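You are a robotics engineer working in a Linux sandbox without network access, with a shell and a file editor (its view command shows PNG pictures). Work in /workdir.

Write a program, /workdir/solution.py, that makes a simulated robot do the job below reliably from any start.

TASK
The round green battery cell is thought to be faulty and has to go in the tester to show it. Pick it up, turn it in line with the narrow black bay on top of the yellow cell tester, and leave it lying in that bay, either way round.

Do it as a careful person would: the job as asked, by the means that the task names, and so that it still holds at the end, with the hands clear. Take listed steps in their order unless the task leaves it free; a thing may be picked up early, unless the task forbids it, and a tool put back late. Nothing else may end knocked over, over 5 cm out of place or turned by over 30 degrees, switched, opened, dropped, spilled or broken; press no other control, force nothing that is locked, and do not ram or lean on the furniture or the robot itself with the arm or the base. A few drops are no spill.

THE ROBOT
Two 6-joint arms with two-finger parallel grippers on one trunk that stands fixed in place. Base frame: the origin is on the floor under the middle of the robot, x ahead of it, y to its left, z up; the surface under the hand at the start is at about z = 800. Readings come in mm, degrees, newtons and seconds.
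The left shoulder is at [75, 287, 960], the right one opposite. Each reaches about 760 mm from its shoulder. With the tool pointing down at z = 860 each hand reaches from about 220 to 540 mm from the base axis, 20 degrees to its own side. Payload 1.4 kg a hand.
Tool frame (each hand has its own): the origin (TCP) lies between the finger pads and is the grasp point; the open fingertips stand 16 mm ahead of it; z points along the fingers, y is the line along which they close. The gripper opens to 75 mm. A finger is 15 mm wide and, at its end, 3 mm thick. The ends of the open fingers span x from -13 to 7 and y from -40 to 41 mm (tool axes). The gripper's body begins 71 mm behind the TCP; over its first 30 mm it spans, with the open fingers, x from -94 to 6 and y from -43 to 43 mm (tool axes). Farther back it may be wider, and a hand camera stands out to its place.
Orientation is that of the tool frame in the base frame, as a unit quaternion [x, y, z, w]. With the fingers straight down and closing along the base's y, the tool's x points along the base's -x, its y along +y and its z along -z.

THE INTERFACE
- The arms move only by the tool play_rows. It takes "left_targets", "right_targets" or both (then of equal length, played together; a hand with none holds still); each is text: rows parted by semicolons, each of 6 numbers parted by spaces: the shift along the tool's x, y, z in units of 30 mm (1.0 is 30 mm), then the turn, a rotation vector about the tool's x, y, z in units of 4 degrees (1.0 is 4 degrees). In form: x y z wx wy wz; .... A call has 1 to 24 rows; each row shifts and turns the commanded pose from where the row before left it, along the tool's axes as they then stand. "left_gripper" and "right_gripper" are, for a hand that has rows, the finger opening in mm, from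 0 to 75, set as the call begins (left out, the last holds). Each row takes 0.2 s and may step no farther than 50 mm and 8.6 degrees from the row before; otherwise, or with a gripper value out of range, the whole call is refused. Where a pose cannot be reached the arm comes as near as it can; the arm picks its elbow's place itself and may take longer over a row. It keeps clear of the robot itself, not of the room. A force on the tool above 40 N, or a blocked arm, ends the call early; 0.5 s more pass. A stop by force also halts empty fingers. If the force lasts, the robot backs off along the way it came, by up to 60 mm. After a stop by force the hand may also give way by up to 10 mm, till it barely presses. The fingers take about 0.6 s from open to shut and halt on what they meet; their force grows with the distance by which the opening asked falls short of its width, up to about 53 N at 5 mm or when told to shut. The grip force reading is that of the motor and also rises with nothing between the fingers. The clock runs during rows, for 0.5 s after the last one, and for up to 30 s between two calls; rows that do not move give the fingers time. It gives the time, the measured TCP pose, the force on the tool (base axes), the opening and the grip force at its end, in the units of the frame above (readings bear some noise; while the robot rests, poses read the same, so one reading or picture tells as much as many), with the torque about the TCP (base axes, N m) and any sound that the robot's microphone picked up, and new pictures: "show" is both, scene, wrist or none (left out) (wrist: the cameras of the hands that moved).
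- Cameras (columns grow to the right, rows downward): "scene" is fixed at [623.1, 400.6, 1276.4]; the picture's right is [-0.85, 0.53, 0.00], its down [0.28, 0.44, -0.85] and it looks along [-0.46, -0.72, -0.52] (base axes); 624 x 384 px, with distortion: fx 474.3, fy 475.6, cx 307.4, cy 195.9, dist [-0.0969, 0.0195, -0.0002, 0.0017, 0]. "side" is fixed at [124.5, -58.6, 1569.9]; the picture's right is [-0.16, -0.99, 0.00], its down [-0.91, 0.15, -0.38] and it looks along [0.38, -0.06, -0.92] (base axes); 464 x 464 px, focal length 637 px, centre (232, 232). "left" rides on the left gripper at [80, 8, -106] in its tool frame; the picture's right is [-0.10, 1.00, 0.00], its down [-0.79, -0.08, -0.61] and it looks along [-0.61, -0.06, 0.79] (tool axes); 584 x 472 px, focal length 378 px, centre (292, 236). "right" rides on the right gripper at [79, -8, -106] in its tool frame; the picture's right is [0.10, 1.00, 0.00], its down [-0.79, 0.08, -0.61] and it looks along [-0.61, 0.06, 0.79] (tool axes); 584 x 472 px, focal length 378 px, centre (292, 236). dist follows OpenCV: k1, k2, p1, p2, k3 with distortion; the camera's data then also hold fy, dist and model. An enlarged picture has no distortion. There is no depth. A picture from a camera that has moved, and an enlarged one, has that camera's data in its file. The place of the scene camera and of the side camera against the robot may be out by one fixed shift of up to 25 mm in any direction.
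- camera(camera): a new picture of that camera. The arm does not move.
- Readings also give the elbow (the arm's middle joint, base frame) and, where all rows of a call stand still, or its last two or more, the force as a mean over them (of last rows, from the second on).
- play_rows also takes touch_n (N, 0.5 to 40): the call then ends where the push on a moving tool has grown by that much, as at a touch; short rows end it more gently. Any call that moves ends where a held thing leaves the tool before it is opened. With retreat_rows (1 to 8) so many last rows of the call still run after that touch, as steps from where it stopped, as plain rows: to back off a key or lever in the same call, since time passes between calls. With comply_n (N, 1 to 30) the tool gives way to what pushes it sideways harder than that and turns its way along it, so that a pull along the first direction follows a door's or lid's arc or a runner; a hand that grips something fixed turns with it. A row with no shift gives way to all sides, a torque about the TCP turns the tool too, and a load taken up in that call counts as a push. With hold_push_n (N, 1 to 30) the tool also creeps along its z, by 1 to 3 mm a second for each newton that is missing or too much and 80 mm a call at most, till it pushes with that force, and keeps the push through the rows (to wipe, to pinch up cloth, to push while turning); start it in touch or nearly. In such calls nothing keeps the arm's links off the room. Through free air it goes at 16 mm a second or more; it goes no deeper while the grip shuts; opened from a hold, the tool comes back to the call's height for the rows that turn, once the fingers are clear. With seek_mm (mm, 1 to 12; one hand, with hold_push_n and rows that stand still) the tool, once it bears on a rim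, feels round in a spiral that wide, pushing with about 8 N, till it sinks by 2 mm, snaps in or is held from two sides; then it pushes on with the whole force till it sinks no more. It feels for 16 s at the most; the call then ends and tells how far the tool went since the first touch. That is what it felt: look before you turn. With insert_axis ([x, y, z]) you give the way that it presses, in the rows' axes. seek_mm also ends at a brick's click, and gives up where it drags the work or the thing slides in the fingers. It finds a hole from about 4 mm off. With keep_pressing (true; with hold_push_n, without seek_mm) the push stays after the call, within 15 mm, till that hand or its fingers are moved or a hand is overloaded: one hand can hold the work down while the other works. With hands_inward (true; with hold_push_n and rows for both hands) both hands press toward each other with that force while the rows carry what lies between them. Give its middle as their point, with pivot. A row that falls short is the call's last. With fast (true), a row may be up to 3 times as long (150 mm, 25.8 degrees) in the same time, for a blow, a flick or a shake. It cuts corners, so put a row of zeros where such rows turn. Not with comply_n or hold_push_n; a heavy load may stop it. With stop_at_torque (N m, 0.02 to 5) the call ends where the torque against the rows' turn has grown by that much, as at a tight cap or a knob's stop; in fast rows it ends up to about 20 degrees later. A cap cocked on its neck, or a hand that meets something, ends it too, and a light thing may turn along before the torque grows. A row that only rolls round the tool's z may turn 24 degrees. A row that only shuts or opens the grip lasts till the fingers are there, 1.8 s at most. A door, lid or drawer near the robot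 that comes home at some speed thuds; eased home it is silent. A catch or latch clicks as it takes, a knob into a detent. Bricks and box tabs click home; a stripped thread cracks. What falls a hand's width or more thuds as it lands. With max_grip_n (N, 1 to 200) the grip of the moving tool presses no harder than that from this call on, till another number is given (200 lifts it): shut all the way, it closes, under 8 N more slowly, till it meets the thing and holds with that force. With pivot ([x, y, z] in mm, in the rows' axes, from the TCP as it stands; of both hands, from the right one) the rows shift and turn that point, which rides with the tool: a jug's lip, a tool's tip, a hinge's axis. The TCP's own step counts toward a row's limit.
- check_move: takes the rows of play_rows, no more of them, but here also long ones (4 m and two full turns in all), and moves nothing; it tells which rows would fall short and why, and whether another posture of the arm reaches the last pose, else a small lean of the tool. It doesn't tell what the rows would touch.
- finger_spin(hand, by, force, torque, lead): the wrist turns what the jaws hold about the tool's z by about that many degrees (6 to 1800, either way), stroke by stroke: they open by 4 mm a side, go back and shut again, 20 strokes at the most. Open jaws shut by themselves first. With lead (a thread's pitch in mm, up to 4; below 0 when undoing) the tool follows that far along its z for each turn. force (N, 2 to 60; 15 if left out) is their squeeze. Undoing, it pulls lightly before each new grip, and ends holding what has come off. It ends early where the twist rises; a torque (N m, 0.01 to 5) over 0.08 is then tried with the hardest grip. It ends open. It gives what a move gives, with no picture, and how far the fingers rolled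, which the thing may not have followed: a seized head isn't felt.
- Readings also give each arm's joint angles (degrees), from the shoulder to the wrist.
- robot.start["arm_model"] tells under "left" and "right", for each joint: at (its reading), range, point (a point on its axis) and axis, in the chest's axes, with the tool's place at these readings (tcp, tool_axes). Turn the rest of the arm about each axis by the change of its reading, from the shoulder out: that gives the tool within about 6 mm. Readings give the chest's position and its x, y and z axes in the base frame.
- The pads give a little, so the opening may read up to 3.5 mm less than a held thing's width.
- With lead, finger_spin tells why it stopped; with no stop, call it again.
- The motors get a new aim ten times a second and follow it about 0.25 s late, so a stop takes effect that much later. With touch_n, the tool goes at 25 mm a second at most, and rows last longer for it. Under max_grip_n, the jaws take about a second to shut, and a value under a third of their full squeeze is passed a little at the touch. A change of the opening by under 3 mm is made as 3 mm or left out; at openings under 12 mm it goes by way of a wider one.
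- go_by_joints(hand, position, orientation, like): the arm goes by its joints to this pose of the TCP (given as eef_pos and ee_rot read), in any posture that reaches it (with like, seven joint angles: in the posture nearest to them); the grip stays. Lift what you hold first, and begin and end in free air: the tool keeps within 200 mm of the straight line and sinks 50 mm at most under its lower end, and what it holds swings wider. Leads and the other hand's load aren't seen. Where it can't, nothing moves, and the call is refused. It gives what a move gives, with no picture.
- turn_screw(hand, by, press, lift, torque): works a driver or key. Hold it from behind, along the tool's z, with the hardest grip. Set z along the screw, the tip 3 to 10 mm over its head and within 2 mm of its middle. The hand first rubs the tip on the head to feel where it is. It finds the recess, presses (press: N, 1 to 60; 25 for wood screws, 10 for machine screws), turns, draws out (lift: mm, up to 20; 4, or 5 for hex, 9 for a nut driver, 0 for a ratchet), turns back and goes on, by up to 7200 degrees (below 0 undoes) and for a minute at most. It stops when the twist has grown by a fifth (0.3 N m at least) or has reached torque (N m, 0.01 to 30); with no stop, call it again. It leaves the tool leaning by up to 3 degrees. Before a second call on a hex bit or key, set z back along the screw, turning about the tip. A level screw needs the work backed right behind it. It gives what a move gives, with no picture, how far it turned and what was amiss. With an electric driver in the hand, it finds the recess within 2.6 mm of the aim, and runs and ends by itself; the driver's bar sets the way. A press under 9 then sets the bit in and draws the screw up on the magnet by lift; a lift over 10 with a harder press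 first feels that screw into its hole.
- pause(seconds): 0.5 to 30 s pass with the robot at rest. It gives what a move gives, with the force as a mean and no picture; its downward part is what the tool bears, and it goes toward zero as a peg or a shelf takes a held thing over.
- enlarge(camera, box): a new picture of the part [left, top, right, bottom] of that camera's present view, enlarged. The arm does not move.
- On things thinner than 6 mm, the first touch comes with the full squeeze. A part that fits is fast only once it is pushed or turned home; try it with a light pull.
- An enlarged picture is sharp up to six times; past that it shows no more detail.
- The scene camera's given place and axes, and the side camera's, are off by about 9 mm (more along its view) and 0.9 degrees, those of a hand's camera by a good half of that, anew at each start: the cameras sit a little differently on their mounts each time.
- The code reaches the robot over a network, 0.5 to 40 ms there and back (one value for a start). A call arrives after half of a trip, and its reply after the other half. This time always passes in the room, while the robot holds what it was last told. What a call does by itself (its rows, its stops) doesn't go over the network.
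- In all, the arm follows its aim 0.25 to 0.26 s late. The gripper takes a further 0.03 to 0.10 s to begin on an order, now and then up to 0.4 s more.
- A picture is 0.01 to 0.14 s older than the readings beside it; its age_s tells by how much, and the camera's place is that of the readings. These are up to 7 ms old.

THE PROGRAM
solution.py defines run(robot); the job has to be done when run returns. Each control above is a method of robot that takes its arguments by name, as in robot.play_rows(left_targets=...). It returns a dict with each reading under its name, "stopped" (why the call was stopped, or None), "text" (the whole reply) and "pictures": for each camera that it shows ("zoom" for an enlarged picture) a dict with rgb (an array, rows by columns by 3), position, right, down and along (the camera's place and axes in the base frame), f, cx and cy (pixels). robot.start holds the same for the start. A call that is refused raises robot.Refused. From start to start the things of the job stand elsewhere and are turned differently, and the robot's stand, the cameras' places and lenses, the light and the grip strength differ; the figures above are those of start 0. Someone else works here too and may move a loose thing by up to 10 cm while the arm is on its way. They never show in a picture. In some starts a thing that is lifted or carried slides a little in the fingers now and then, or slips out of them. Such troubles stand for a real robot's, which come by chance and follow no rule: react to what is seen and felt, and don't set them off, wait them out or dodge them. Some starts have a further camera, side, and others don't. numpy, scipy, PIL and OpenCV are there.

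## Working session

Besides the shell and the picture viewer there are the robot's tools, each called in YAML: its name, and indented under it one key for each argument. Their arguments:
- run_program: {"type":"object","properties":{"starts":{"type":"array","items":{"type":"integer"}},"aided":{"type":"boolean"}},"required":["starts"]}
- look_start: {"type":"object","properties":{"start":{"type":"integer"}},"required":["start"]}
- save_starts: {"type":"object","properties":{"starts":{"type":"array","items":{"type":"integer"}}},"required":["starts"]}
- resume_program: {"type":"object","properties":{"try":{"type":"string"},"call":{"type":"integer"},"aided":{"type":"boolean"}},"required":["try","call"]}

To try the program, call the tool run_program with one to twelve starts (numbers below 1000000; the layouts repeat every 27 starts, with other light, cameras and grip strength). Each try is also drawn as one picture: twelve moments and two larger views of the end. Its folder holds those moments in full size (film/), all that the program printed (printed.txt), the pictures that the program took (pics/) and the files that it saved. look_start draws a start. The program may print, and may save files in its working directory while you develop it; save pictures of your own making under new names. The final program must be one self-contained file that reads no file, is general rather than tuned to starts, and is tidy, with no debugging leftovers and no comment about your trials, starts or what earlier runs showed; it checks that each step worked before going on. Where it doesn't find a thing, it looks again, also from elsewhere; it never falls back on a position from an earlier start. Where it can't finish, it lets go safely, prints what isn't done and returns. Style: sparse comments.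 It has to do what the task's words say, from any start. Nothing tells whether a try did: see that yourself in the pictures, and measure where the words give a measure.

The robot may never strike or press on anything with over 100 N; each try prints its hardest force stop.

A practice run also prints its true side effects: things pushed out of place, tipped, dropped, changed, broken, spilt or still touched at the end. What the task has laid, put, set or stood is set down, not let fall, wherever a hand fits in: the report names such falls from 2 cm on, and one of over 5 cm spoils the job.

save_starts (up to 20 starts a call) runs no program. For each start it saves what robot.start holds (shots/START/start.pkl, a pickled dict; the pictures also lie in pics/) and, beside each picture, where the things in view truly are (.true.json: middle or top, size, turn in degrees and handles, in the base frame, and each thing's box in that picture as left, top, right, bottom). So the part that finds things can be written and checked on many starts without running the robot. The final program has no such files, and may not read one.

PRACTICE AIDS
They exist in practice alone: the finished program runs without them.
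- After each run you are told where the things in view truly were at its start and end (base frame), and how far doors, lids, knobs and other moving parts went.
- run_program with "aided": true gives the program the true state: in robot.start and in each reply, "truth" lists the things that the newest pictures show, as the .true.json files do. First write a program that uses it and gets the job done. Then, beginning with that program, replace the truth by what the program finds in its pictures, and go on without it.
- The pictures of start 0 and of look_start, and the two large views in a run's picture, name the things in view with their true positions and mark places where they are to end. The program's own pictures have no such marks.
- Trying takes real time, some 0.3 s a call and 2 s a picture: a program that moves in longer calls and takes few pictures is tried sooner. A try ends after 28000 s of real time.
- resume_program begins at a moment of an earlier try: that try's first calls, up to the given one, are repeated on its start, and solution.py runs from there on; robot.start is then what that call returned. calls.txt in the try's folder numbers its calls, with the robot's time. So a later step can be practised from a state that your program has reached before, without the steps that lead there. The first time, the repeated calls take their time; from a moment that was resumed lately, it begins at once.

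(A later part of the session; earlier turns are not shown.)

run_program:
  starts: [279,280,281,282,283,284,285,286,287]

```text
start 279: the program ran to its end; ended at 79 s after 79 calls; force stops 0; side effects: none; picture: runs/032_start279/film.png
truly, at the start (base frame, mm): rechargeable cell middle [373.0, -77.0, 807.0], turned 164.0 degrees; tester bay top [444.0, 84.0, 822.0], turned 0.0 degrees; tester spring contact middle [419.0, 84.0, 829.0], slid to -0.0 (shut 0.0, open 4.0); rechargeable cell middle [324.0, -150.0, 807.0], turned -90.0 degrees; cell tester middle [444.0, 60.0, 817.0], turned 0.0 degrees; load test button middle [471.0, 40.0, 825.0], slid to -0.0 (shut 0.0, open 3.0); parts scale tare button middle [539.0, 205.0, 819.0], slid to -0.0 (shut 0.0, open 2.0); direction pad middle [577.0, -148.0, 806.0], turned -90.0 degrees; compartment divider middle [589.0, -193.0, 821.0], turned -90.0 degrees; direction pad middle [594.0, -174.0, 806.0], turned -65.0 degrees; flex film bag middle [609.0, -218.0, 841.0], its own corners [[584.0, -180.0, 842.0], [588.0, -258.0, 837.0], [627.0, -248.0, 842.0], [636.0, -184.0, 841.0]], 100% lying open; flex film bag middle [616.0, -227.0, 840.0], its own corners [[581.0, -176.0, 841.0], [584.0, -273.0, 835.0], [648.0, -276.0, 841.0], [652.0, -183.0, 837.0]], 100% lying open; parts scale middle [625.0, 260.0, 809.0], turned -90.0 degrees; battery cover middle [634.0, -201.0, 805.0], turned -91.0 degrees; compartment divider middle [589.0, -308.0, 821.0], turned -90.0 degrees; organiser lid middle [637.0, -253.0, 849.0], turned to -0.0 degrees (shut 0.0, open 185.0)
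truly, at the end (base frame, mm): rechargeable cell middle [445.0, 85.0, 829.0], turned 180.0 degrees; tester bay top [444.0, 84.0, 822.0], turned 0.0 degrees; tester spring contact middle [417.0, 84.0, 829.0], slid to 1.4 (shut 0.0, open 4.0); cell tester middle [444.0, 60.0, 817.0], turned 0.0 degrees; load test button middle [471.0, 40.0, 825.0], slid to -0.0 (shut 0.0, open 3.0); parts scale tare button middle [539.0, 205.0, 819.0], slid to -0.0 (shut 0.0, open 2.0); rechargeable cell middle [324.0, -150.0, 807.0], turned -90.0 degrees; parts scale middle [625.0, 260.0, 809.0], turned -90.0 degrees; direction pad middle [577.0, -148.0, 806.0], turned -90.0 degrees; direction pad middle [594.0, -174.0, 806.0], turned -65.0 degrees; compartment divider middle [589.0, -193.0, 821.0], turned -90.0 degrees; compartment divider middle [589.0, -308.0, 821.0], turned -90.0 degrees; large two-key contact pad middle [583.0, -338.0, 806.0], turned -90.0 degrees; flex film bag middle [609.0, -218.0, 841.0], its own corners [[584.0, -180.0, 842.0], [588.0, -258.0, 837.0], [627.0, -248.0, 842.0], [636.0, -184.0, 841.0]], 100% lying open; wide four-key contact pad middle [595.0, -340.0, 803.0], turned -90.0 degrees; battery cover middle [634.0, -201.0, 805.0], turned -91.0 degrees
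truly, parts that move: tester spring contact slides from 0 (shut) to 4 (open) mm: -0 at the start, -0 to 1.4 on the way, 1.4 at the end; load test button slides from 0 (shut) to 3 (open) mm: -0 at the start, -0 to -0 on the way, -0 at the end; parts scale tare button slides from 0 (shut) to 2 (open) mm: -0 at the start, -0 to -0 on the way, -0 at the end; organiser lid turns from 0 (shut) to 185 (open) degrees: -0 at the start, -0 to -0 on the way, -0 at the end
The green cell lies in the tester's bay.

start 280: the program ran to its end; ended at 176 s after 184 calls; force stops 0; side effects: none; picture: runs/032_start280/film.png
truly, at the start (base frame, mm): rechargeable cell middle [607.0, 9.0, 807.0], turned 64.0 degrees; tester bay top [638.0, 134.0, 822.0], turned 0.0 degrees; parts scale tare button middle [539.0, 255.0, 819.0], slid to -0.0 (shut 0.0, open 2.0); right thumb cap middle [594.0, -481.0, 837.0], turned -90.0 degrees; tester spring contact middle [613.0, 134.0, 829.0], slid to -0.0 (shut 0.0, open 4.0); controller direction pad middle [594.0, -435.0, 826.0], slid to -0.0 (shut 0.0, open 2.0); controller power button middle [600.0, -458.0, 826.0], slid to -0.0 (shut 0.0, open 2.0); game controller middle [594.0, -460.0, 818.0], turned -90.0 degrees; left thumb cap middle [617.0, -418.0, 837.0], turned -90.0 degrees; teal button middle [610.0, -506.0, 826.0], slid to -0.0 (shut 0.0, open 2.0); rechargeable cell middle [518.0, -100.0, 807.0], turned -90.0 degrees; cell tester middle [638.0, 110.0, 817.0], turned 0.0 degrees; circuit board middle [580.0, -610.0, 809.0], turned -82.0 degrees; orange button middle [627.0, -506.0, 826.0], slid to -0.0 (shut 0.0, open 2.0); large two-key contact pad middle [583.0, -288.0, 806.0], turned -90.0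 degrees; compartment divider middle [589.0, -259.0, 821.0], turned -90.0 degrees
truly, at the end (base frame, mm): rechargeable cell middle [638.0, 133.0, 829.0], turned 0.0 degrees; tester bay top [637.0, 134.0, 822.0], turned 0.0 degrees; tester spring contact middle [611.0, 134.0, 829.0], slid to 1.4 (shut 0.0, open 4.0); cell tester middle [638.0, 110.0, 817.0], turned 0.0 degrees; load test button middle [665.0, 90.0, 825.0], slid to -0.0 (shut 0.0, open 3.0); parts scale tare button middle [539.0, 255.0, 819.0], slid to -0.0 (shut 0.0, open 2.0); parts scale middle [625.0, 310.0, 809.0], turned -90.0 degrees; direction pad middle [577.0, -98.0, 806.0], turned -90.0 degrees; rechargeable cell middle [518.0, -100.0, 807.0], turned -90.0 degrees; charge button middle [828.0, 190.0, 827.0], slid to -0.0 (shut 0.0, open 3.0); rechargeable cell middle [764.0, -40.0, 807.0], turned -63.0 degrees; direction pad middle [594.0, -124.0, 806.0], turned -65.0 degrees; cell charger middle [850.0, 220.0, 818.0], turned -90.0 degrees; battery pack middle [652.0, -140.0, 805.0], turned -89.0 degrees; mini screwdriver middle [687.0, -147.0, 805.0], turned -90.0 degrees; flex film bag middle [609.0, -168.0, 841.0], its own corners [[584.0, -131.0, 842.0], [588.0, -208.0, 837.0], [627.0, -198.0, 842.0], [636.0, -134.0, 841.0]], 100% lying open
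truly, parts that move: parts scale tare button slides from 0 (shut) to 2 (open) mm: -0 at the start, -0 to -0 on the way, -0 at the end; tester spring contact slides from 0 (shut) to 4 (open) mm: -0 at the start, -0 to 1.4 on the way, 1.4 at the end; controller direction pad slides from 0 (shut) to 2 (open) mm: -0 at the start, -0 to -0 on the way, -0 at the end; controller power button slides from 0 (shut) to 2 (open) mm: -0 at the start, -0 to -0 on the way, -0 at the end; teal button slides from 0 (shut) to 2 (open) mm: -0 at the start, -0 to -0 on the way, -0 at the end; orange button slides from 0 (shut) to 2 (open) mm: -0 at the start, -0 to -0 on the way, -0 at the end; load test button slides from 0 (shut) to 3 (open) mm: -0 at the start, -0 to -0 on the way, -0 at the end; organiser lid turns from 0 (shut) to 185 (open) degrees: -0 at the start, -0 to -0 on the way, -0 at the end
The green cell lies in the tester's bay.

start 281: the program ran to its end; ended at 75 s after 75 calls; force stops 0; side effects: none; picture: runs/032_start281/film.png
truly, at the start (base frame, mm): rechargeable cell middle [261.0, -73.0, 807.0], turned 145.0 degrees; tester bay top [353.0, 84.0, 822.0], turned 0.0 degrees; tester spring contact middle [328.0, 84.0, 829.0], slid to -0.0 (shut 0.0, open 4.0); rechargeable cell middle [233.0, -150.0, 807.0], turned -90.0 degrees; cell tester middle [353.0, 60.0, 817.0], turned 0.0 degrees; load test button middle [380.0, 40.0, 825.0], slid to -0.0 (shut 0.0, open 3.0); parts scale tare button middle [489.0, 205.0, 819.0], slid to -0.0 (shut 0.0, open 2.0); direction pad middle [527.0, -148.0, 806.0], turned -90.0 degrees; compartment divider middle [539.0, -193.0, 821.0], turned -90.0 degrees; direction pad middle [544.0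, -174.0, 806.0], turned -65.0 degrees; flex film bag middle [559.0, -218.0, 841.0], its own corners [[534.0, -181.0, 842.0], [538.0, -258.0, 837.0], [577.0, -248.0, 842.0], [586.0, -184.0, 841.0]], 100% lying open; flex film bag middle [566.0, -227.0, 840.0], its own corners [[531.0, -176.0, 841.0], [534.0, -273.0, 835.0], [598.0, -276.0, 841.0], [602.0, -183.0, 837.0]], 100% lying open; compartment divider middle [539.0, -309.0, 821.0], turned -90.0 degrees; organiser lid middle [587.0, -253.0, 849.0], turned to -0.0 degrees (shut 0.0, open 185.0); parts scale middle [575.0, 260.0, 809.0], turned -90.0 degrees; battery cover middle [584.0, -201.0, 805.0], turned -91.0 degrees
truly, at the end (base frame, mm): rechargeable cell middle [354.0, 84.0, 829.0], turned -180.0 degrees; tester bay top [353.0, 84.0, 822.0], turned 0.0 degrees; tester spring contact middle [326.0, 84.0, 829.0], slid to 1.4 (shut 0.0, open 4.0); load test button middle [380.0, 40.0, 825.0], slid to -0.0 (shut 0.0, open 3.0); cell tester middle [353.0, 60.0, 817.0], turned 0.0 degrees; parts scale tare button middle [489.0, 205.0, 819.0], slid to -0.0 (shut 0.0, open 2.0); rechargeable cell middle [233.0, -150.0, 807.0], turned -90.0 degrees; parts scale middle [575.0, 260.0, 809.0], turned -90.0 degrees; compartment divider middle [539.0, -309.0, 821.0], turned -90.0 degrees; direction pad middle [527.0, -148.0, 806.0], turned -90.0 degrees; large two-key contact pad middle [533.0, -338.0, 806.0], turned -90.0 degrees; wide four-key contact pad middle [545.0, -340.0, 803.0], turned -90.0 degrees; round four-way contact pad middle [548.0, -293.0, 803.0], turned -90.0 degrees; diamond four-key contact pad middle [551.0, -347.0, 805.0], turned -90.0 degrees; flex film bag middle [559.0, -218.0, 841.0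], its own corners [[534.0, -181.0, 842.0], [538.0, -258.0, 837.0], [577.0, -248.0, 842.0], [586.0, -184.0, 841.0]], 100% lying open; direction pad middle [544.0, -174.0, 806.0], turned -65.0 degrees
truly, parts that move: tester spring contact slides from 0 (shut) to 4 (open) mm: -0 at the start, -0 to 1.4 on the way, 1.4 at the end; load test button slides from 0 (shut) to 3 (open) mm: -0 at the start, -0 to -0 on the way, -0 at the end; parts scale tare button slides from 0 (shut) to 2 (open) mm: -0 at the start, -0 to -0 on the way, -0 at the end; organiser lid turns from 0 (shut) to 185 (open) degrees: -0 at the start, -0 to -0 on the way, -0 at the end
The green cell lies in the tester's bay.

start 282: the program ran to its end; ended at 62 s after 60 calls; force stops 0; side effects: none; picture: runs/032_start282/film.png
truly, at the start (base frame, mm): rechargeable cell middle [281.0, 74.0, 807.0], turned 108.0 degrees; tester bay top [381.0, 84.0, 822.0], turned 0.0 degrees; tester spring contact middle [356.0, 84.0, 829.0], slid to -0.0 (shut 0.0, open 4.0); load test button middle [408.0, 40.0, 825.0], slid to -0.0 (shut 0.0, open 3.0); cell tester middle [381.0, 60.0, 817.0], turned 0.0 degrees; rechargeable cell middle [261.0, -150.0, 807.0], turned -90.0 degrees; parts scale tare button middle [489.0, 205.0, 819.0], slid to -0.0 (shut 0.0, open 2.0); parts scale middle [575.0, 260.0, 809.0], turned -90.0 degrees; direction pad middle [527.0, -148.0, 806.0], turned -90.0 degrees; compartment divider middle [539.0, -193.0, 821.0], turned -90.0 degrees; direction pad middle [544.0, -174.0, 806.0], turned -65.0 degrees; parts dish middle [560.0, 460.0, 821.0], turned -90.0 degrees; flex film bag middle [559.0, -218.0, 841.0], its own corners [[534.0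, -181.0, 842.0], [538.0, -258.0, 837.0], [577.0, -248.0, 842.0], [586.0, -184.0, 841.0]], 100% lying open; flex film bag middle [566.0, -227.0, 840.0], its own corners [[531.0, -176.0, 841.0], [534.0, -273.0, 835.0], [598.0, -276.0, 841.0], [602.0, -183.0, 837.0]], 100% lying open; battery cover middle [584.0, -201.0, 805.0], turned -91.0 degrees; battery pack middle [602.0, -190.0, 805.0], turned -89.0 degrees
truly, at the end (base frame, mm): rechargeable cell middle [382.0, 84.0, 829.0], turned 180.0 degrees; tester bay top [381.0, 84.0, 822.0], turned 0.0 degrees; tester spring contact middle [354.0, 84.0, 829.0], slid to 1.4 (shut 0.0, open 4.0); load test button middle [408.0, 40.0, 825.0], slid to -0.0 (shut 0.0, open 3.0); cell tester middle [381.0, 60.0, 817.0], turned 0.0 degrees; rechargeable cell middle [261.0, -150.0, 807.0], turned -90.0 degrees; parts scale middle [575.0, 260.0, 809.0], turned -90.0 degrees; direction pad middle [527.0, -148.0, 806.0], turned -90.0 degrees; compartment divider middle [539.0, -309.0, 821.0], turned -90.0 degrees; large two-key contact pad middle [533.0, -338.0, 806.0], turned -90.0 degrees; direction pad middle [544.0, -174.0, 806.0], turned -65.0 degrees; wide four-key contact pad middle [545.0, -340.0, 803.0], turned -90.0 degrees; diamond four-key contact pad middle [551.0, -347.0, 805.0], turned -90.0 degrees; round four-way contact pad middle [548.0, -293.0, 803.0], turned -90.0 degrees; compartment divider middle [539.0, -193.0, 821.0], turned -90.0 degrees; flex film bag middle [559.0, -218.0, 841.0], its own corners [[534.0, -181.0, 842.0], [538.0, -258.0, 837.0], [577.0, -248.0, 842.0], [586.0, -184.0, 841.0]], 100% lying open
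truly, parts that move: tester spring contact slides from 0 (shut) to 4 (open) mm: -0 at the start, -0 to 1.4 on the way, 1.4 at the end; load test button slides from 0 (shut) to 3 (open) mm: -0 at the start, -0 to -0 on the way, -0 at the end; parts scale tare button slides from 0 (shut) to 2 (open) mm: -0 at the start, -0 to -0 on the way, -0 at the end
The green cell lies in the tester's bay.

start 283: the program ran to its end; ended at 93 s after 93 calls; force stops 0; side effects: none; picture: runs/032_start283/film.png
truly, at the start (base frame, mm): rechargeable cell middle [316.0, -76.0, 807.0], turned 72.0 degrees; tester bay top [460.0, 16.0, 822.0], turned 0.0 degrees; rechargeable cell middle [340.0, -218.0, 807.0], turned -90.0 degrees; tester spring contact middle [435.0, 16.0, 829.0], slid to -0.0 (shut 0.0, open 4.0); cell tester middle [460.0, -8.0, 817.0], turned 0.0 degrees; load test button middle [487.0, -28.0, 825.0], slid to -0.0 (shut 0.0, open 3.0); compartment divider middle [539.0, -143.0, 821.0], turned -90.0 degrees; flex film bag middle [559.0, -168.0, 841.0], its own corners [[534.0, -131.0, 842.0], [538.0, -208.0, 837.0], [577.0, -198.0, 842.0], [586.0, -134.0, 841.0]], 100% lying open; direction pad middle [527.0, -98.0, 806.0], turned -90.0 degrees; compartment divider middle [539.0, -259.0, 821.0], turned -90.0 degrees; flex film bag middle [566.0, -177.0, 840.0], its own corners [[531.0, -126.0, 841.0], [534.0, -223.0, 835.0], [598.0, -226.0, 841.0], [602.0, -133.0, 837.0]], 100% lying open; direction pad middle [544.0, -124.0, 806.0], turned -65.0 degrees; round four-way contact pad middle [548.0, -243.0, 803.0], turned -90.0 degrees; large two-key contact pad middle [533.0, -288.0, 806.0], turned -90.0 degrees; organiser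 lid middle [587.0, -203.0, 849.0], turned to -0.0 degrees (shut 0.0, open 185.0); glossy ribbed trigger middle [580.0, -243.0, 834.0], turned -90.0 degrees
truly, at the end (base frame, mm): rechargeable cell middle [461.0, 16.0, 829.0], turned -180.0 degrees; tester bay top [459.0, 16.0, 822.0], turned 0.0 degrees; tester spring contact middle [433.0, 16.0, 829.0], slid to 1.4 (shut 0.0, open 4.0); cell tester middle [460.0, -8.0, 817.0], turned 0.0 degrees; load test button middle [487.0, -28.0, 825.0], slid to -0.0 (shut 0.0, open 3.0); direction pad middle [527.0, -98.0, 806.0], turned -90.0 degrees; direction pad middle [544.0, -124.0, 806.0], turned -65.0 degrees; rechargeable cell middle [340.0, -218.0, 807.0], turned -90.0 degrees; compartment divider middle [539.0, -143.0, 821.0], turned -90.0 degrees; flex film bag middle [559.0, -168.0, 841.0], its own corners [[534.0, -131.0, 842.0], [538.0, -208.0, 837.0], [577.0, -198.0, 842.0], [586.0, -134.0, 841.0]], 100% lying open; flex film bag middle [566.0, -177.0, 840.0], its own corners [[531.0, -126.0, 841.0], [534.0, -223.0, 835.0], [598.0, -226.0, 841.0], [602.0, -133.0, 837.0]], 100% lying open; battery cover middle [584.0, -151.0, 805.0], turned -91.0 degrees; battery pack middle [602.0, -140.0, 805.0], turned -89.0 degrees; parts scale tare button middle [489.0, 255.0, 819.0], slid to -0.0 (shut 0.0, open 2.0); light guide middle [612.0, -162.0, 808.0], turned -90.0 degrees; pry tool middle [613.0, -155.0, 803.0], turned -90.0 degrees
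truly, parts that move: tester spring contact slides from 0 (shut) to 4 (open) mm: -0 at the start, -0 to 1.4 on the way, 1.4 at the end; load test button slides from 0 (shut) to 3 (open) mm: -0 at the start, -0 to -0 on the way, -0 at the end; organiser lid turns from 0 (shut) to 185 (open) degrees: -0 at the start, -0 to -0 on the way, -0 at the end; parts scale tare button slides from 0 (shut) to 2 (open) mm: -0 at the start, -0 to -0 on the way, -0 at the end; controller direction pad slides from 0 (shut) to 2 (open) mm: -0 at the start, -0 to -0 on the way, -0 at the end; controller power button slides from 0 (shut) to 2 (open) mm: -0 at the start, -0 to -0 on the way, -0 at the end
The green cell lies in the tester's bay.

start 284: the program ran to its end; ended at 75 s after 75 calls; force stops 0; side effects: none; picture: runs/032_start284/film.png
truly, at the start (base frame, mm): rechargeable cell middle [365.0, -59.0, 807.0], turned 52.0 degrees; tester bay top [360.0, 84.0, 822.0], turned 0.0 degrees; tester spring contact middle [335.0, 84.0, 829.0], slid to -0.0 (shut 0.0, open 4.0); rechargeable cell middle [240.0, -150.0, 807.0], turned -90.0 degrees; cell tester middle [360.0, 60.0, 817.0], turned 0.0 degrees; load test button middle [387.0, 40.0, 825.0], slid to -0.0 (shut 0.0, open 3.0); parts scale tare button middle [489.0, 205.0, 819.0], slid to -0.0 (shut 0.0, open 2.0); direction pad middle [527.0, -148.0, 806.0], turned -90.0 degrees; compartment divider middle [539.0, -193.0, 821.0], turned -90.0 degrees; direction pad middle [544.0, -174.0, 806.0], turned -65.0 degrees; flex film bag middle [559.0, -218.0, 841.0], its own corners [[534.0, -181.0, 842.0], [538.0, -258.0, 837.0], [577.0, -248.0, 842.0], [586.0, -184.0, 841.0]], 100%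 lying open; flex film bag middle [566.0, -227.0, 840.0], its own corners [[531.0, -176.0, 841.0], [534.0, -273.0, 835.0], [598.0, -276.0, 841.0], [602.0, -183.0, 837.0]], 100% lying open; organiser lid middle [587.0, -253.0, 849.0], turned to -0.0 degrees (shut 0.0, open 185.0); battery cover middle [584.0, -201.0, 805.0], turned -91.0 degrees; parts scale middle [575.0, 260.0, 809.0], turned -90.0 degrees; parts organiser middle [587.0, -247.0, 821.0], turned -90.0 degrees
truly, at the end (base frame, mm): rechargeable cell middle [361.0, 84.0, 829.0], turned 0.0 degrees; tester bay top [360.0, 84.0, 822.0], turned 0.0 degrees; tester spring contact middle [333.0, 84.0, 829.0], slid to 1.4 (shut 0.0, open 4.0); load test button middle [387.0, 40.0, 825.0], slid to -0.0 (shut 0.0, open 3.0); cell tester middle [360.0, 60.0, 817.0], turned 0.0 degrees; parts scale tare button middle [489.0, 205.0, 819.0], slid to -0.0 (shut 0.0, open 2.0); rechargeable cell middle [240.0, -150.0, 807.0], turned -90.0 degrees; parts scale middle [575.0, 260.0, 809.0], turned -90.0 degrees; direction pad middle [527.0, -148.0, 806.0], turned -90.0 degrees; compartment divider middle [539.0, -309.0, 821.0], turned -90.0 degrees; large two-key contact pad middle [533.0, -338.0, 806.0], turned -90.0 degrees; wide four-key contact pad middle [545.0, -340.0, 803.0], turned -90.0 degrees; round four-way contact pad middle [548.0, -293.0, 803.0], turned -90.0 degrees; direction pad middle [544.0, -174.0, 806.0], turned -65.0 degrees; flex film bag middle [559.0, -218.0, 841.0], its own corners [[534.0, -181.0, 842.0], [538.0, -258.0, 837.0], [577.0, -248.0, 842.0], [586.0, -184.0, 841.0]], 100% lying open; flex film bag middle [566.0, -227.0, 840.0], its own corners [[531.0, -176.0, 841.0], [534.0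, -273.0, 835.0], [598.0, -276.0, 841.0], [602.0, -183.0, 837.0]], 100% lying open
truly, parts that move: tester spring contact slides from 0 (shut) to 4 (open) mm: -0 at the start, -0 to 1.5 on the way, 1.4 at the end; load test button slides from 0 (shut) to 3 (open) mm: -0 at the start, -0 to -0 on the way, -0 at the end; parts scale tare button slides from 0 (shut) to 2 (open) mm: -0 at the start, -0 to -0 on the way, -0 at the end; organiser lid turns from 0 (shut) to 185 (open) degrees: -0 at the start, -0 to -0 on the way, -0 at the end
The green cell lies in the tester's bay.

start 285: the program ran to its end; ended at 83 s after 84 calls; force stops 0; side effects: none; picture: runs/032_start285/film.png
truly, at the start (base frame, mm): rechargeable cell middle [422.0, -86.0, 807.0], turned 147.0 degrees; tester bay top [509.0, -76.0, 822.0], turned 0.0 degrees; rechargeable cell middle [390.0, -310.0, 807.0], turned -90.0 degrees; tester spring contact middle [485.0, -76.0, 829.0], slid to -0.0 (shut 0.0, open 4.0); cell tester middle [510.0, -100.0, 817.0], turned 0.0 degrees; load test button middle [537.0, -120.0, 825.0], slid to -0.0 (shut 0.0, open 3.0); compartment divider middle [589.0, -243.0, 821.0], turned -90.0 degrees; direction pad middle [577.0, -198.0, 806.0], turned -90.0 degrees; flex film bag middle [609.0, -268.0, 841.0], its own corners [[584.0, -231.0, 842.0], [588.0, -308.0, 837.0], [627.0, -298.0, 842.0], [636.0, -234.0, 841.0]], 100% lying open; direction pad middle [594.0, -224.0, 806.0], turned -65.0 degrees; parts scale tare button middle [539.0, 155.0, 819.0], slid to -0.0 (shut 0.0, open 2.0); flex film bag middle [616.0, -277.0, 840.0], its own corners [[581.0, -226.0, 841.0], [584.0, -323.0, 835.0], [648.0, -326.0,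 841.0], [651.0, -233.0, 837.0]], 100% lying open; compartment divider middle [589.0, -359.0, 821.0], turned -90.0 degrees; round four-way contact pad middle [597.0, -343.0, 803.0], turned -90.0 degrees; organiser lid middle [637.0, -303.0, 849.0], turned to -0.0 degrees (shut 0.0, open 185.0); battery cover middle [634.0, -251.0, 805.0], turned -91.0 degrees
truly, at the end (base frame, mm): rechargeable cell middle [510.0, -77.0, 829.0], turned -180.0 degrees; tester bay top [509.0, -76.0, 822.0], turned 0.0 degrees; tester spring contact middle [483.0, -76.0, 829.0], slid to 1.4 (shut 0.0, open 4.0); cell tester middle [510.0, -100.0, 817.0], turned 0.0 degrees; load test button middle [537.0, -120.0, 825.0], slid to -0.0 (shut 0.0, open 3.0); direction pad middle [577.0, -198.0, 806.0], turned -90.0 degrees; direction pad middle [594.0, -224.0, 806.0], turned -65.0 degrees; compartment divider middle [589.0, -243.0, 821.0], turned -90.0 degrees; flex film bag middle [609.0, -268.0, 841.0], its own corners [[584.0, -231.0, 842.0], [588.0, -308.0, 837.0], [627.0, -298.0, 842.0], [636.0, -234.0, 841.0]], 100% lying open; flex film bag middle [616.0, -277.0, 840.0], its own corners [[581.0, -226.0, 841.0], [584.0, -323.0, 835.0], [648.0, -326.0, 841.0], [651.0, -233.0, 837.0]], 100% lying open; battery cover middle [634.0, -251.0, 805.0], turned -91.0 degrees; battery pack middle [652.0, -240.0, 805.0], turned -89.0 degrees; rechargeable cell middle [390.0, -310.0, 807.0], turned -90.0 degrees; parts scale tare button middle [539.0, 155.0, 819.0], slid to -0.0 (shut 0.0, open 2.0); organiser lid middle [637.0, -303.0, 849.0], turned to -0.0 degrees (shut 0.0, open 185.0); pry tool middle [663.0, -255.0, 803.0], turned -90.0 degrees
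truly, parts that move: tester spring contact slides from 0 (shut) to 4 (open) mm: -0 at the start, -0 to 1.5 on the way, 1.4 at the end; load test button slides from 0 (shut) to 3 (open) mm: -0 at the start, -0 to -0 on the way, -0 at the end; parts scale tare button slides from 0 (shut) to 2 (open) mm: -0 at the start, -0 to -0 on the way, -0 at the end; organiser lid turns from 0 (shut) to 185 (open) degrees: -0 at the start, -0 to -0 on the way, -0 at the end
The green cell lies in the tester's bay.

start 286: the program ran to its end; ended at 68 s after 70 calls; force stops 0; side effects: none; picture: runs/032_start286/film.png
truly, at the start (base frame, mm): rechargeable cell middle [300.0, -123.0, 807.0], turned -174.0 degrees; tester bay top [399.0, -16.0, 822.0], turned 0.0 degrees; rechargeable cell middle [280.0, -250.0, 807.0], turned -90.0 degrees; tester spring contact middle [375.0, -16.0, 829.0], slid to -0.0 (shut 0.0, open 4.0); load test button middle [427.0, -60.0, 825.0], slid to -0.0 (shut 0.0, open 3.0); cell tester middle [400.0, -40.0, 817.0], turned 0.0 degrees; parts scale tare button middle [489.0, 105.0, 819.0], slid to -0.0 (shut 0.0, open 2.0); direction pad middle [527.0, -248.0, 806.0], turned -90.0 degrees; compartment divider middle [539.0, -293.0, 821.0], turned -90.0 degrees; direction pad middle [544.0, -274.0, 806.0], turned -65.0 degrees; flex film bag middle [559.0, -318.0, 841.0], its own corners [[534.0, -281.0, 842.0], [538.0, -358.0, 837.0], [577.0, -348.0, 842.0], [586.0, -284.0, 841.0]], 100% lying open; flex film bag middle [566.0, -327.0, 840.0], its own corners [[531.0, -276.0, 841.0], [534.0, -373.0, 835.0], [598.0, -376.0, 841.0], [601.0, -283.0, 837.0]], 100% lying open; battery cover middle [584.0, -301.0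, 805.0], turned -91.0 degrees; organiser lid middle [587.0, -353.0, 849.0], turned to -0.0 degrees (shut 0.0, open 185.0); parts scale middle [575.0, 160.0, 809.0], turned -90.0 degrees; battery pack middle [602.0, -290.0, 805.0], turned -89.0 degrees
truly, at the end (base frame, mm): rechargeable cell middle [401.0, -16.0, 829.0], turned 180.0 degrees; tester bay top [399.0, -16.0, 822.0], turned 0.0 degrees; tester spring contact middle [373.0, -16.0, 829.0], slid to 1.4 (shut 0.0, open 4.0); load test button middle [427.0, -60.0, 825.0], slid to -0.0 (shut 0.0, open 3.0); cell tester middle [400.0, -40.0, 817.0], turned 0.0 degrees; parts scale tare button middle [489.0, 105.0, 819.0], slid to -0.0 (shut 0.0, open 2.0); rechargeable cell middle [280.0, -250.0, 807.0], turned -90.0 degrees; parts scale middle [575.0, 160.0, 809.0], turned -90.0 degrees; direction pad middle [527.0, -248.0, 806.0], turned -90.0 degrees; direction pad middle [544.0, -274.0, 806.0], turned -65.0 degrees; compartment divider middle [539.0, -293.0, 821.0], turned -90.0 degrees; parts dish middle [560.0, 360.0, 821.0], turned -90.0 degrees; flex film bag middle [559.0, -318.0, 841.0], its own corners [[534.0, -281.0, 842.0], [538.0, -358.0, 837.0], [577.0, -348.0, 842.0], [586.0, -284.0, 841.0]], 100% lying open; battery cover middle [584.0, -301.0, 805.0], turned -91.0 degrees; flex film bag middle [566.0, -327.0, 840.0], its own corners [[531.0, -276.0, 841.0], [534.0, -373.0, 835.0], [598.0, -376.0, 841.0], [601.0, -283.0, 837.0]], 100% lying open; battery pack middle [602.0, -290.0, 805.0], turned -89.0 degrees
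truly, parts that move: tester spring contact slides from 0 (shut) to 4 (open) mm: -0 at the start, -0 to 1.4 on the way, 1.4 at the end; load test button slides from 0 (shut) to 3 (open) mm: -0 at the start, -0 to -0 on the way, -0 at the end; parts scale tare button slides from 0 (shut) to 2 (open) mm: -0 at the start, -0 to -0 on the way, -0 at the end; organiser lid turns from 0 (shut) to 185 (open) degrees: -0 at the start, -0 to -0 on the way, -0 at the end
The green cell lies in the tester's bay.

start 287: the program ran to its end; ended at 81 s after 80 calls; force stops 0; side effects: none; picture: runs/032_start287/film.png
truly, at the start (base frame, mm): rechargeable cell middle [284.0, -80.0, 807.0], turned 47.0 degrees; tester bay top [399.0, 84.0, 822.0], turned 0.0 degrees; tester spring contact middle [374.0, 84.0, 829.0], slid to -0.0 (shut 0.0, open 4.0); rechargeable cell middle [279.0, -150.0, 807.0], turned -90.0 degrees; cell tester middle [399.0, 60.0, 817.0], turned 0.0 degrees; load test button middle [426.0, 40.0, 825.0], slid to -0.0 (shut 0.0, open 3.0); parts scale tare button middle [489.0, 205.0, 819.0], slid to -0.0 (shut 0.0, open 2.0); direction pad middle [527.0, -148.0, 806.0], turned -90.0 degrees; compartment divider middle [539.0, -193.0, 821.0], turned -90.0 degrees; parts scale middle [575.0, 260.0, 809.0], turned -90.0 degrees; direction pad middle [544.0, -174.0, 806.0], turned -65.0 degrees; flex film bag middle [559.0, -218.0, 841.0], its own corners [[534.0, -181.0, 842.0], [538.0, -258.0, 837.0], [577.0, -248.0, 842.0], [586.0, -184.0, 841.0]], 100% lying open; flex film bag middle [566.0, -227.0, 840.0], its own corners [[531.0, -176.0, 841.0], [534.0, -273.0, 835.0], [598.0, -276.0, 841.0], [602.0, -183.0, 837.0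]], 100% lying open; battery cover middle [584.0, -201.0, 805.0], turned -91.0 degrees; organiser lid middle [587.0, -253.0, 849.0], turned to -0.0 degrees (shut 0.0, open 185.0); compartment divider middle [539.0, -309.0, 821.0], turned -90.0 degrees
truly, at the end (base frame, mm): rechargeable cell middle [399.0, 84.0, 829.0], turned -180.0 degrees; tester bay top [398.0, 84.0, 822.0], turned 0.0 degrees; tester spring contact middle [372.0, 84.0, 829.0], slid to 1.4 (shut 0.0, open 4.0); load test button middle [426.0, 40.0, 825.0], slid to -0.0 (shut 0.0, open 3.0); cell tester middle [399.0, 60.0, 817.0], turned 0.0 degrees; parts scale tare button middle [489.0, 205.0, 819.0], slid to -0.0 (shut 0.0, open 2.0); rechargeable cell middle [279.0, -150.0, 807.0], turned -90.0 degrees; parts scale middle [575.0, 260.0, 809.0], turned -90.0 degrees; direction pad middle [527.0, -148.0, 806.0], turned -90.0 degrees; compartment divider middle [539.0, -309.0, 821.0], turned -90.0 degrees; large two-key contact pad middle [533.0, -338.0, 806.0], turned -90.0 degrees; direction pad middle [544.0, -174.0, 806.0], turned -65.0 degrees; compartment divider middle [539.0, -193.0, 821.0], turned -90.0 degrees; wide four-key contact pad middle [545.0, -340.0, 803.0], turned -90.0 degrees; diamond four-key contact pad middle [551.0, -347.0, 805.0], turned -90.0 degrees; round four-way contact pad middle [548.0, -293.0, 803.0], turned -90.0 degrees
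truly, parts that move: tester spring contact slides from 0 (shut) to 4 (open) mm: -0 at the start, -0 to 1.4 on the way, 1.4 at the end; load test button slides from 0 (shut) to 3 (open) mm: -0 at the start, -0 to -0 on the way, -0 at the end; parts scale tare button slides from 0 (shut) to 2 (open) mm: -0 at the start, -0 to -0 on the way, -0 at the end; organiser lid turns from 0 (shut) to 185 (open) degrees: -0 at the start, -0 to -0 on the way, -0 at the end
The green cell lies in the tester's bay.
```

```bash
cd /workdir && for d in runs/032_start*; do echo "== $d"; cat $d/printed.txt; done; echo; cut -c1-170 runs/032_start280/calls.txt | head -200
```

```text
== runs/032_start279
The green cell lies in the tester's bay.
== runs/032_start280
The green cell lies in the tester's bay.
== runs/032_start281
The green cell lies in the tester's bay.
== runs/032_start282
The green cell lies in the tester's bay.
== runs/032_start283
The green cell lies in the tester's bay.
== runs/032_start284
The green cell lies in the tester's bay.
== runs/032_start285
The green cell lies in the tester's bay.
== runs/032_start286
The green cell lies in the tester's bay.
== runs/032_start287
The green cell lies in the tester's bay.

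1 1.9 s go_by_joints
2 3.8 s play_rows
3 4.8 s go_by_joints
4 6.9 s play_rows
5 8.3 s camera
6 8.4 s camera
7 8.4 s camera
8 8.4 s camera
9 9.6 s check_move
10 11.5 s check_move
11 13.2 s play_rows
12 16.7 s play_rows
13 16.7 s camera
14 16.8 s enlarge
15 18.0 s check_move
16 19.7 s play_rows
17 19.7 s camera
18 19.8 s enlarge
19 21.3 s play_rows
20 22.2 s play_rows
21 23.1 s play_rows
22 24.0 s play_rows
23 25.0 s play_rows
24 25.9 s play_rows
25 26.8 s play_rows
26 26.8 s camera
27 26.9 s enlarge
28 27.9 s play_rows
29 28.8 s play_rows
30 29.8 s play_rows
31 30.7 s play_rows
32 31.6 s play_rows
33 32.5 s play_rows
34 33.4 s play_rows
35 33.4 s camera
36 33.5 s enlarge
37 34.6 s play_rows
38 35.5 s play_rows
39 36.4 s play_rows
40 37.3 s play_rows
41 37.3 s camera
42 37.4 s enlarge
43 38.5 s play_rows
44 39.5 s play_rows
45 40.4 s play_rows
46 41.3 s play_rows
47 42.2 s play_rows
48 43.1 s play_rows
49 44.0 s play_rows
50 44.0 s camera
51 44.1 s enlarge
52 46.0 s play_rows
53 47.7 s play_rows
54 48.6 s play_rows
55 48.6 s check_move
56 52.5 s play_rows
57 53.9 s play_rows
58 54.8 s play_rows
59 56.5 s play_rows
60 57.6 s play_rows
61 58.7 s play_rows
62 59.9 s play_rows
63 61.0 s play_rows
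64 61.9 s play_rows
65 63.6 s play_rows
66 64.9 s play_rows
67 65.8 s play_rows
68 67.0 s play_rows
69 68.5 s play_rows
70 69.9 s go_by_joints
71 71.7 s play_rows
72 72.4 s go_by_joints
73 73.9 s play_rows
74 74.9 s check_move
75 76.8 s play_rows
76 80.2 s play_rows
77 80.2 s camera
78 81.7 s play_rows
79 81.7 s camera
80 82.7 s play_rows
81 83.6 s play_rows
82 85.3 s play_rows
83 87.8 s play_rows
84 87.8 s camera
85 87.9 s enlarge
86 88.5 s check_move
87 90.2 s play_rows
88 91.1 s play_rows
89 91.1 s camera
90 91.2 s enlarge
91 92.6 s play_rows
92 93.5 s play_rows
93 94.4 s play_rows
94 95.3 s play_rows
95 95.3 s camera
96 95.4 s enlarge
97 96.4 s play_rows
98 97.4 s play_rows
99 98.3 s play_rows
100 99.2 s play_rows
101 99.2 s camera
102 99.3 s enlarge
103 101.1 s play_rows
104 102.8 s play_rows
105 103.8 s play_rows
106 107.1 s play_rows
107 108.0 s play_rows
108 108.0 s camera
109 108.2 s enlarge
110 109.3 s play_rows
111 110.2 s play_rows
112 111.2 s play_rows
113 112.1 s play_rows
114 113.0 s play_rows
115 113.9 s play_rows
116 114.8 s play_rows
117 114.8 s camera
118 115.0 s enlarge
119 116.0 s play_rows
120 116.9 s play_rows
121 117.8 s play_rows
122 118.7 s play_rows
123 119.6 s play_rows
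124 120.5 s play_rows
125 121.5 s play_rows
126 121.5 s camera
127 121.6 s enlarge
128 122.6 s play_rows
129 123.5 s play_rows
130 124.4 s play_rows
131 125.5 s play_rows
132 126.4 s play_rows
133 127.3 s play_rows
134 128.3 s play_rows
135 128.3 s camera
136 128.4 s enlarge
137 129.4 s play_rows
138 130.3 s play_rows
139 131.2 s play_rows
140 132.2 s play_rows
141 133.1 s play_rows
142 134.2 s play_rows
143 135.1 s play_rows
144 135.1 s camera
145 135.4 s enlarge
146 137.0 s play_rows
147 138.1 s play_rows
148 139.2 s play_rows
149 140.3 s play_rows
150 141.4 s play_rows
151 142.3 s play_rows
152 142.3 s camera
153 144.1 s play_rows
154 145.4 s play_rows
155 146.4 s play_rows
156 148.1 s play_rows
157 149.2 s play_rows
158 150.1 s play_rows
159 151.0 s play_rows
160 151.0 s camera
161 152.0 s play_rows
162 152.9 s play_rows
163 153.8 s play_rows
164 154.8 s play_rows
165 154.8 s camera
166 156.5 s play_rows
167 157.7 s play_rows
168 158.8 s play_rows
169 159.9 s play_rows
170 161.0 s play_rows
171 162.1 s play_rows
172 163.2 s play_rows
173 164.3 s play_rows
174 165.5 s play_rows
175 166.6 s play_rows
176 167.7 s play_rows
177 168.6 s play_rows
178 169.9 s play_rows
179 171.1 s play_rows
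180 172.0 s play_rows
181 174.3 s play_rows
182 174.3 s camera
183 174.4 s enlarge
184 176.2 s play_rows
```

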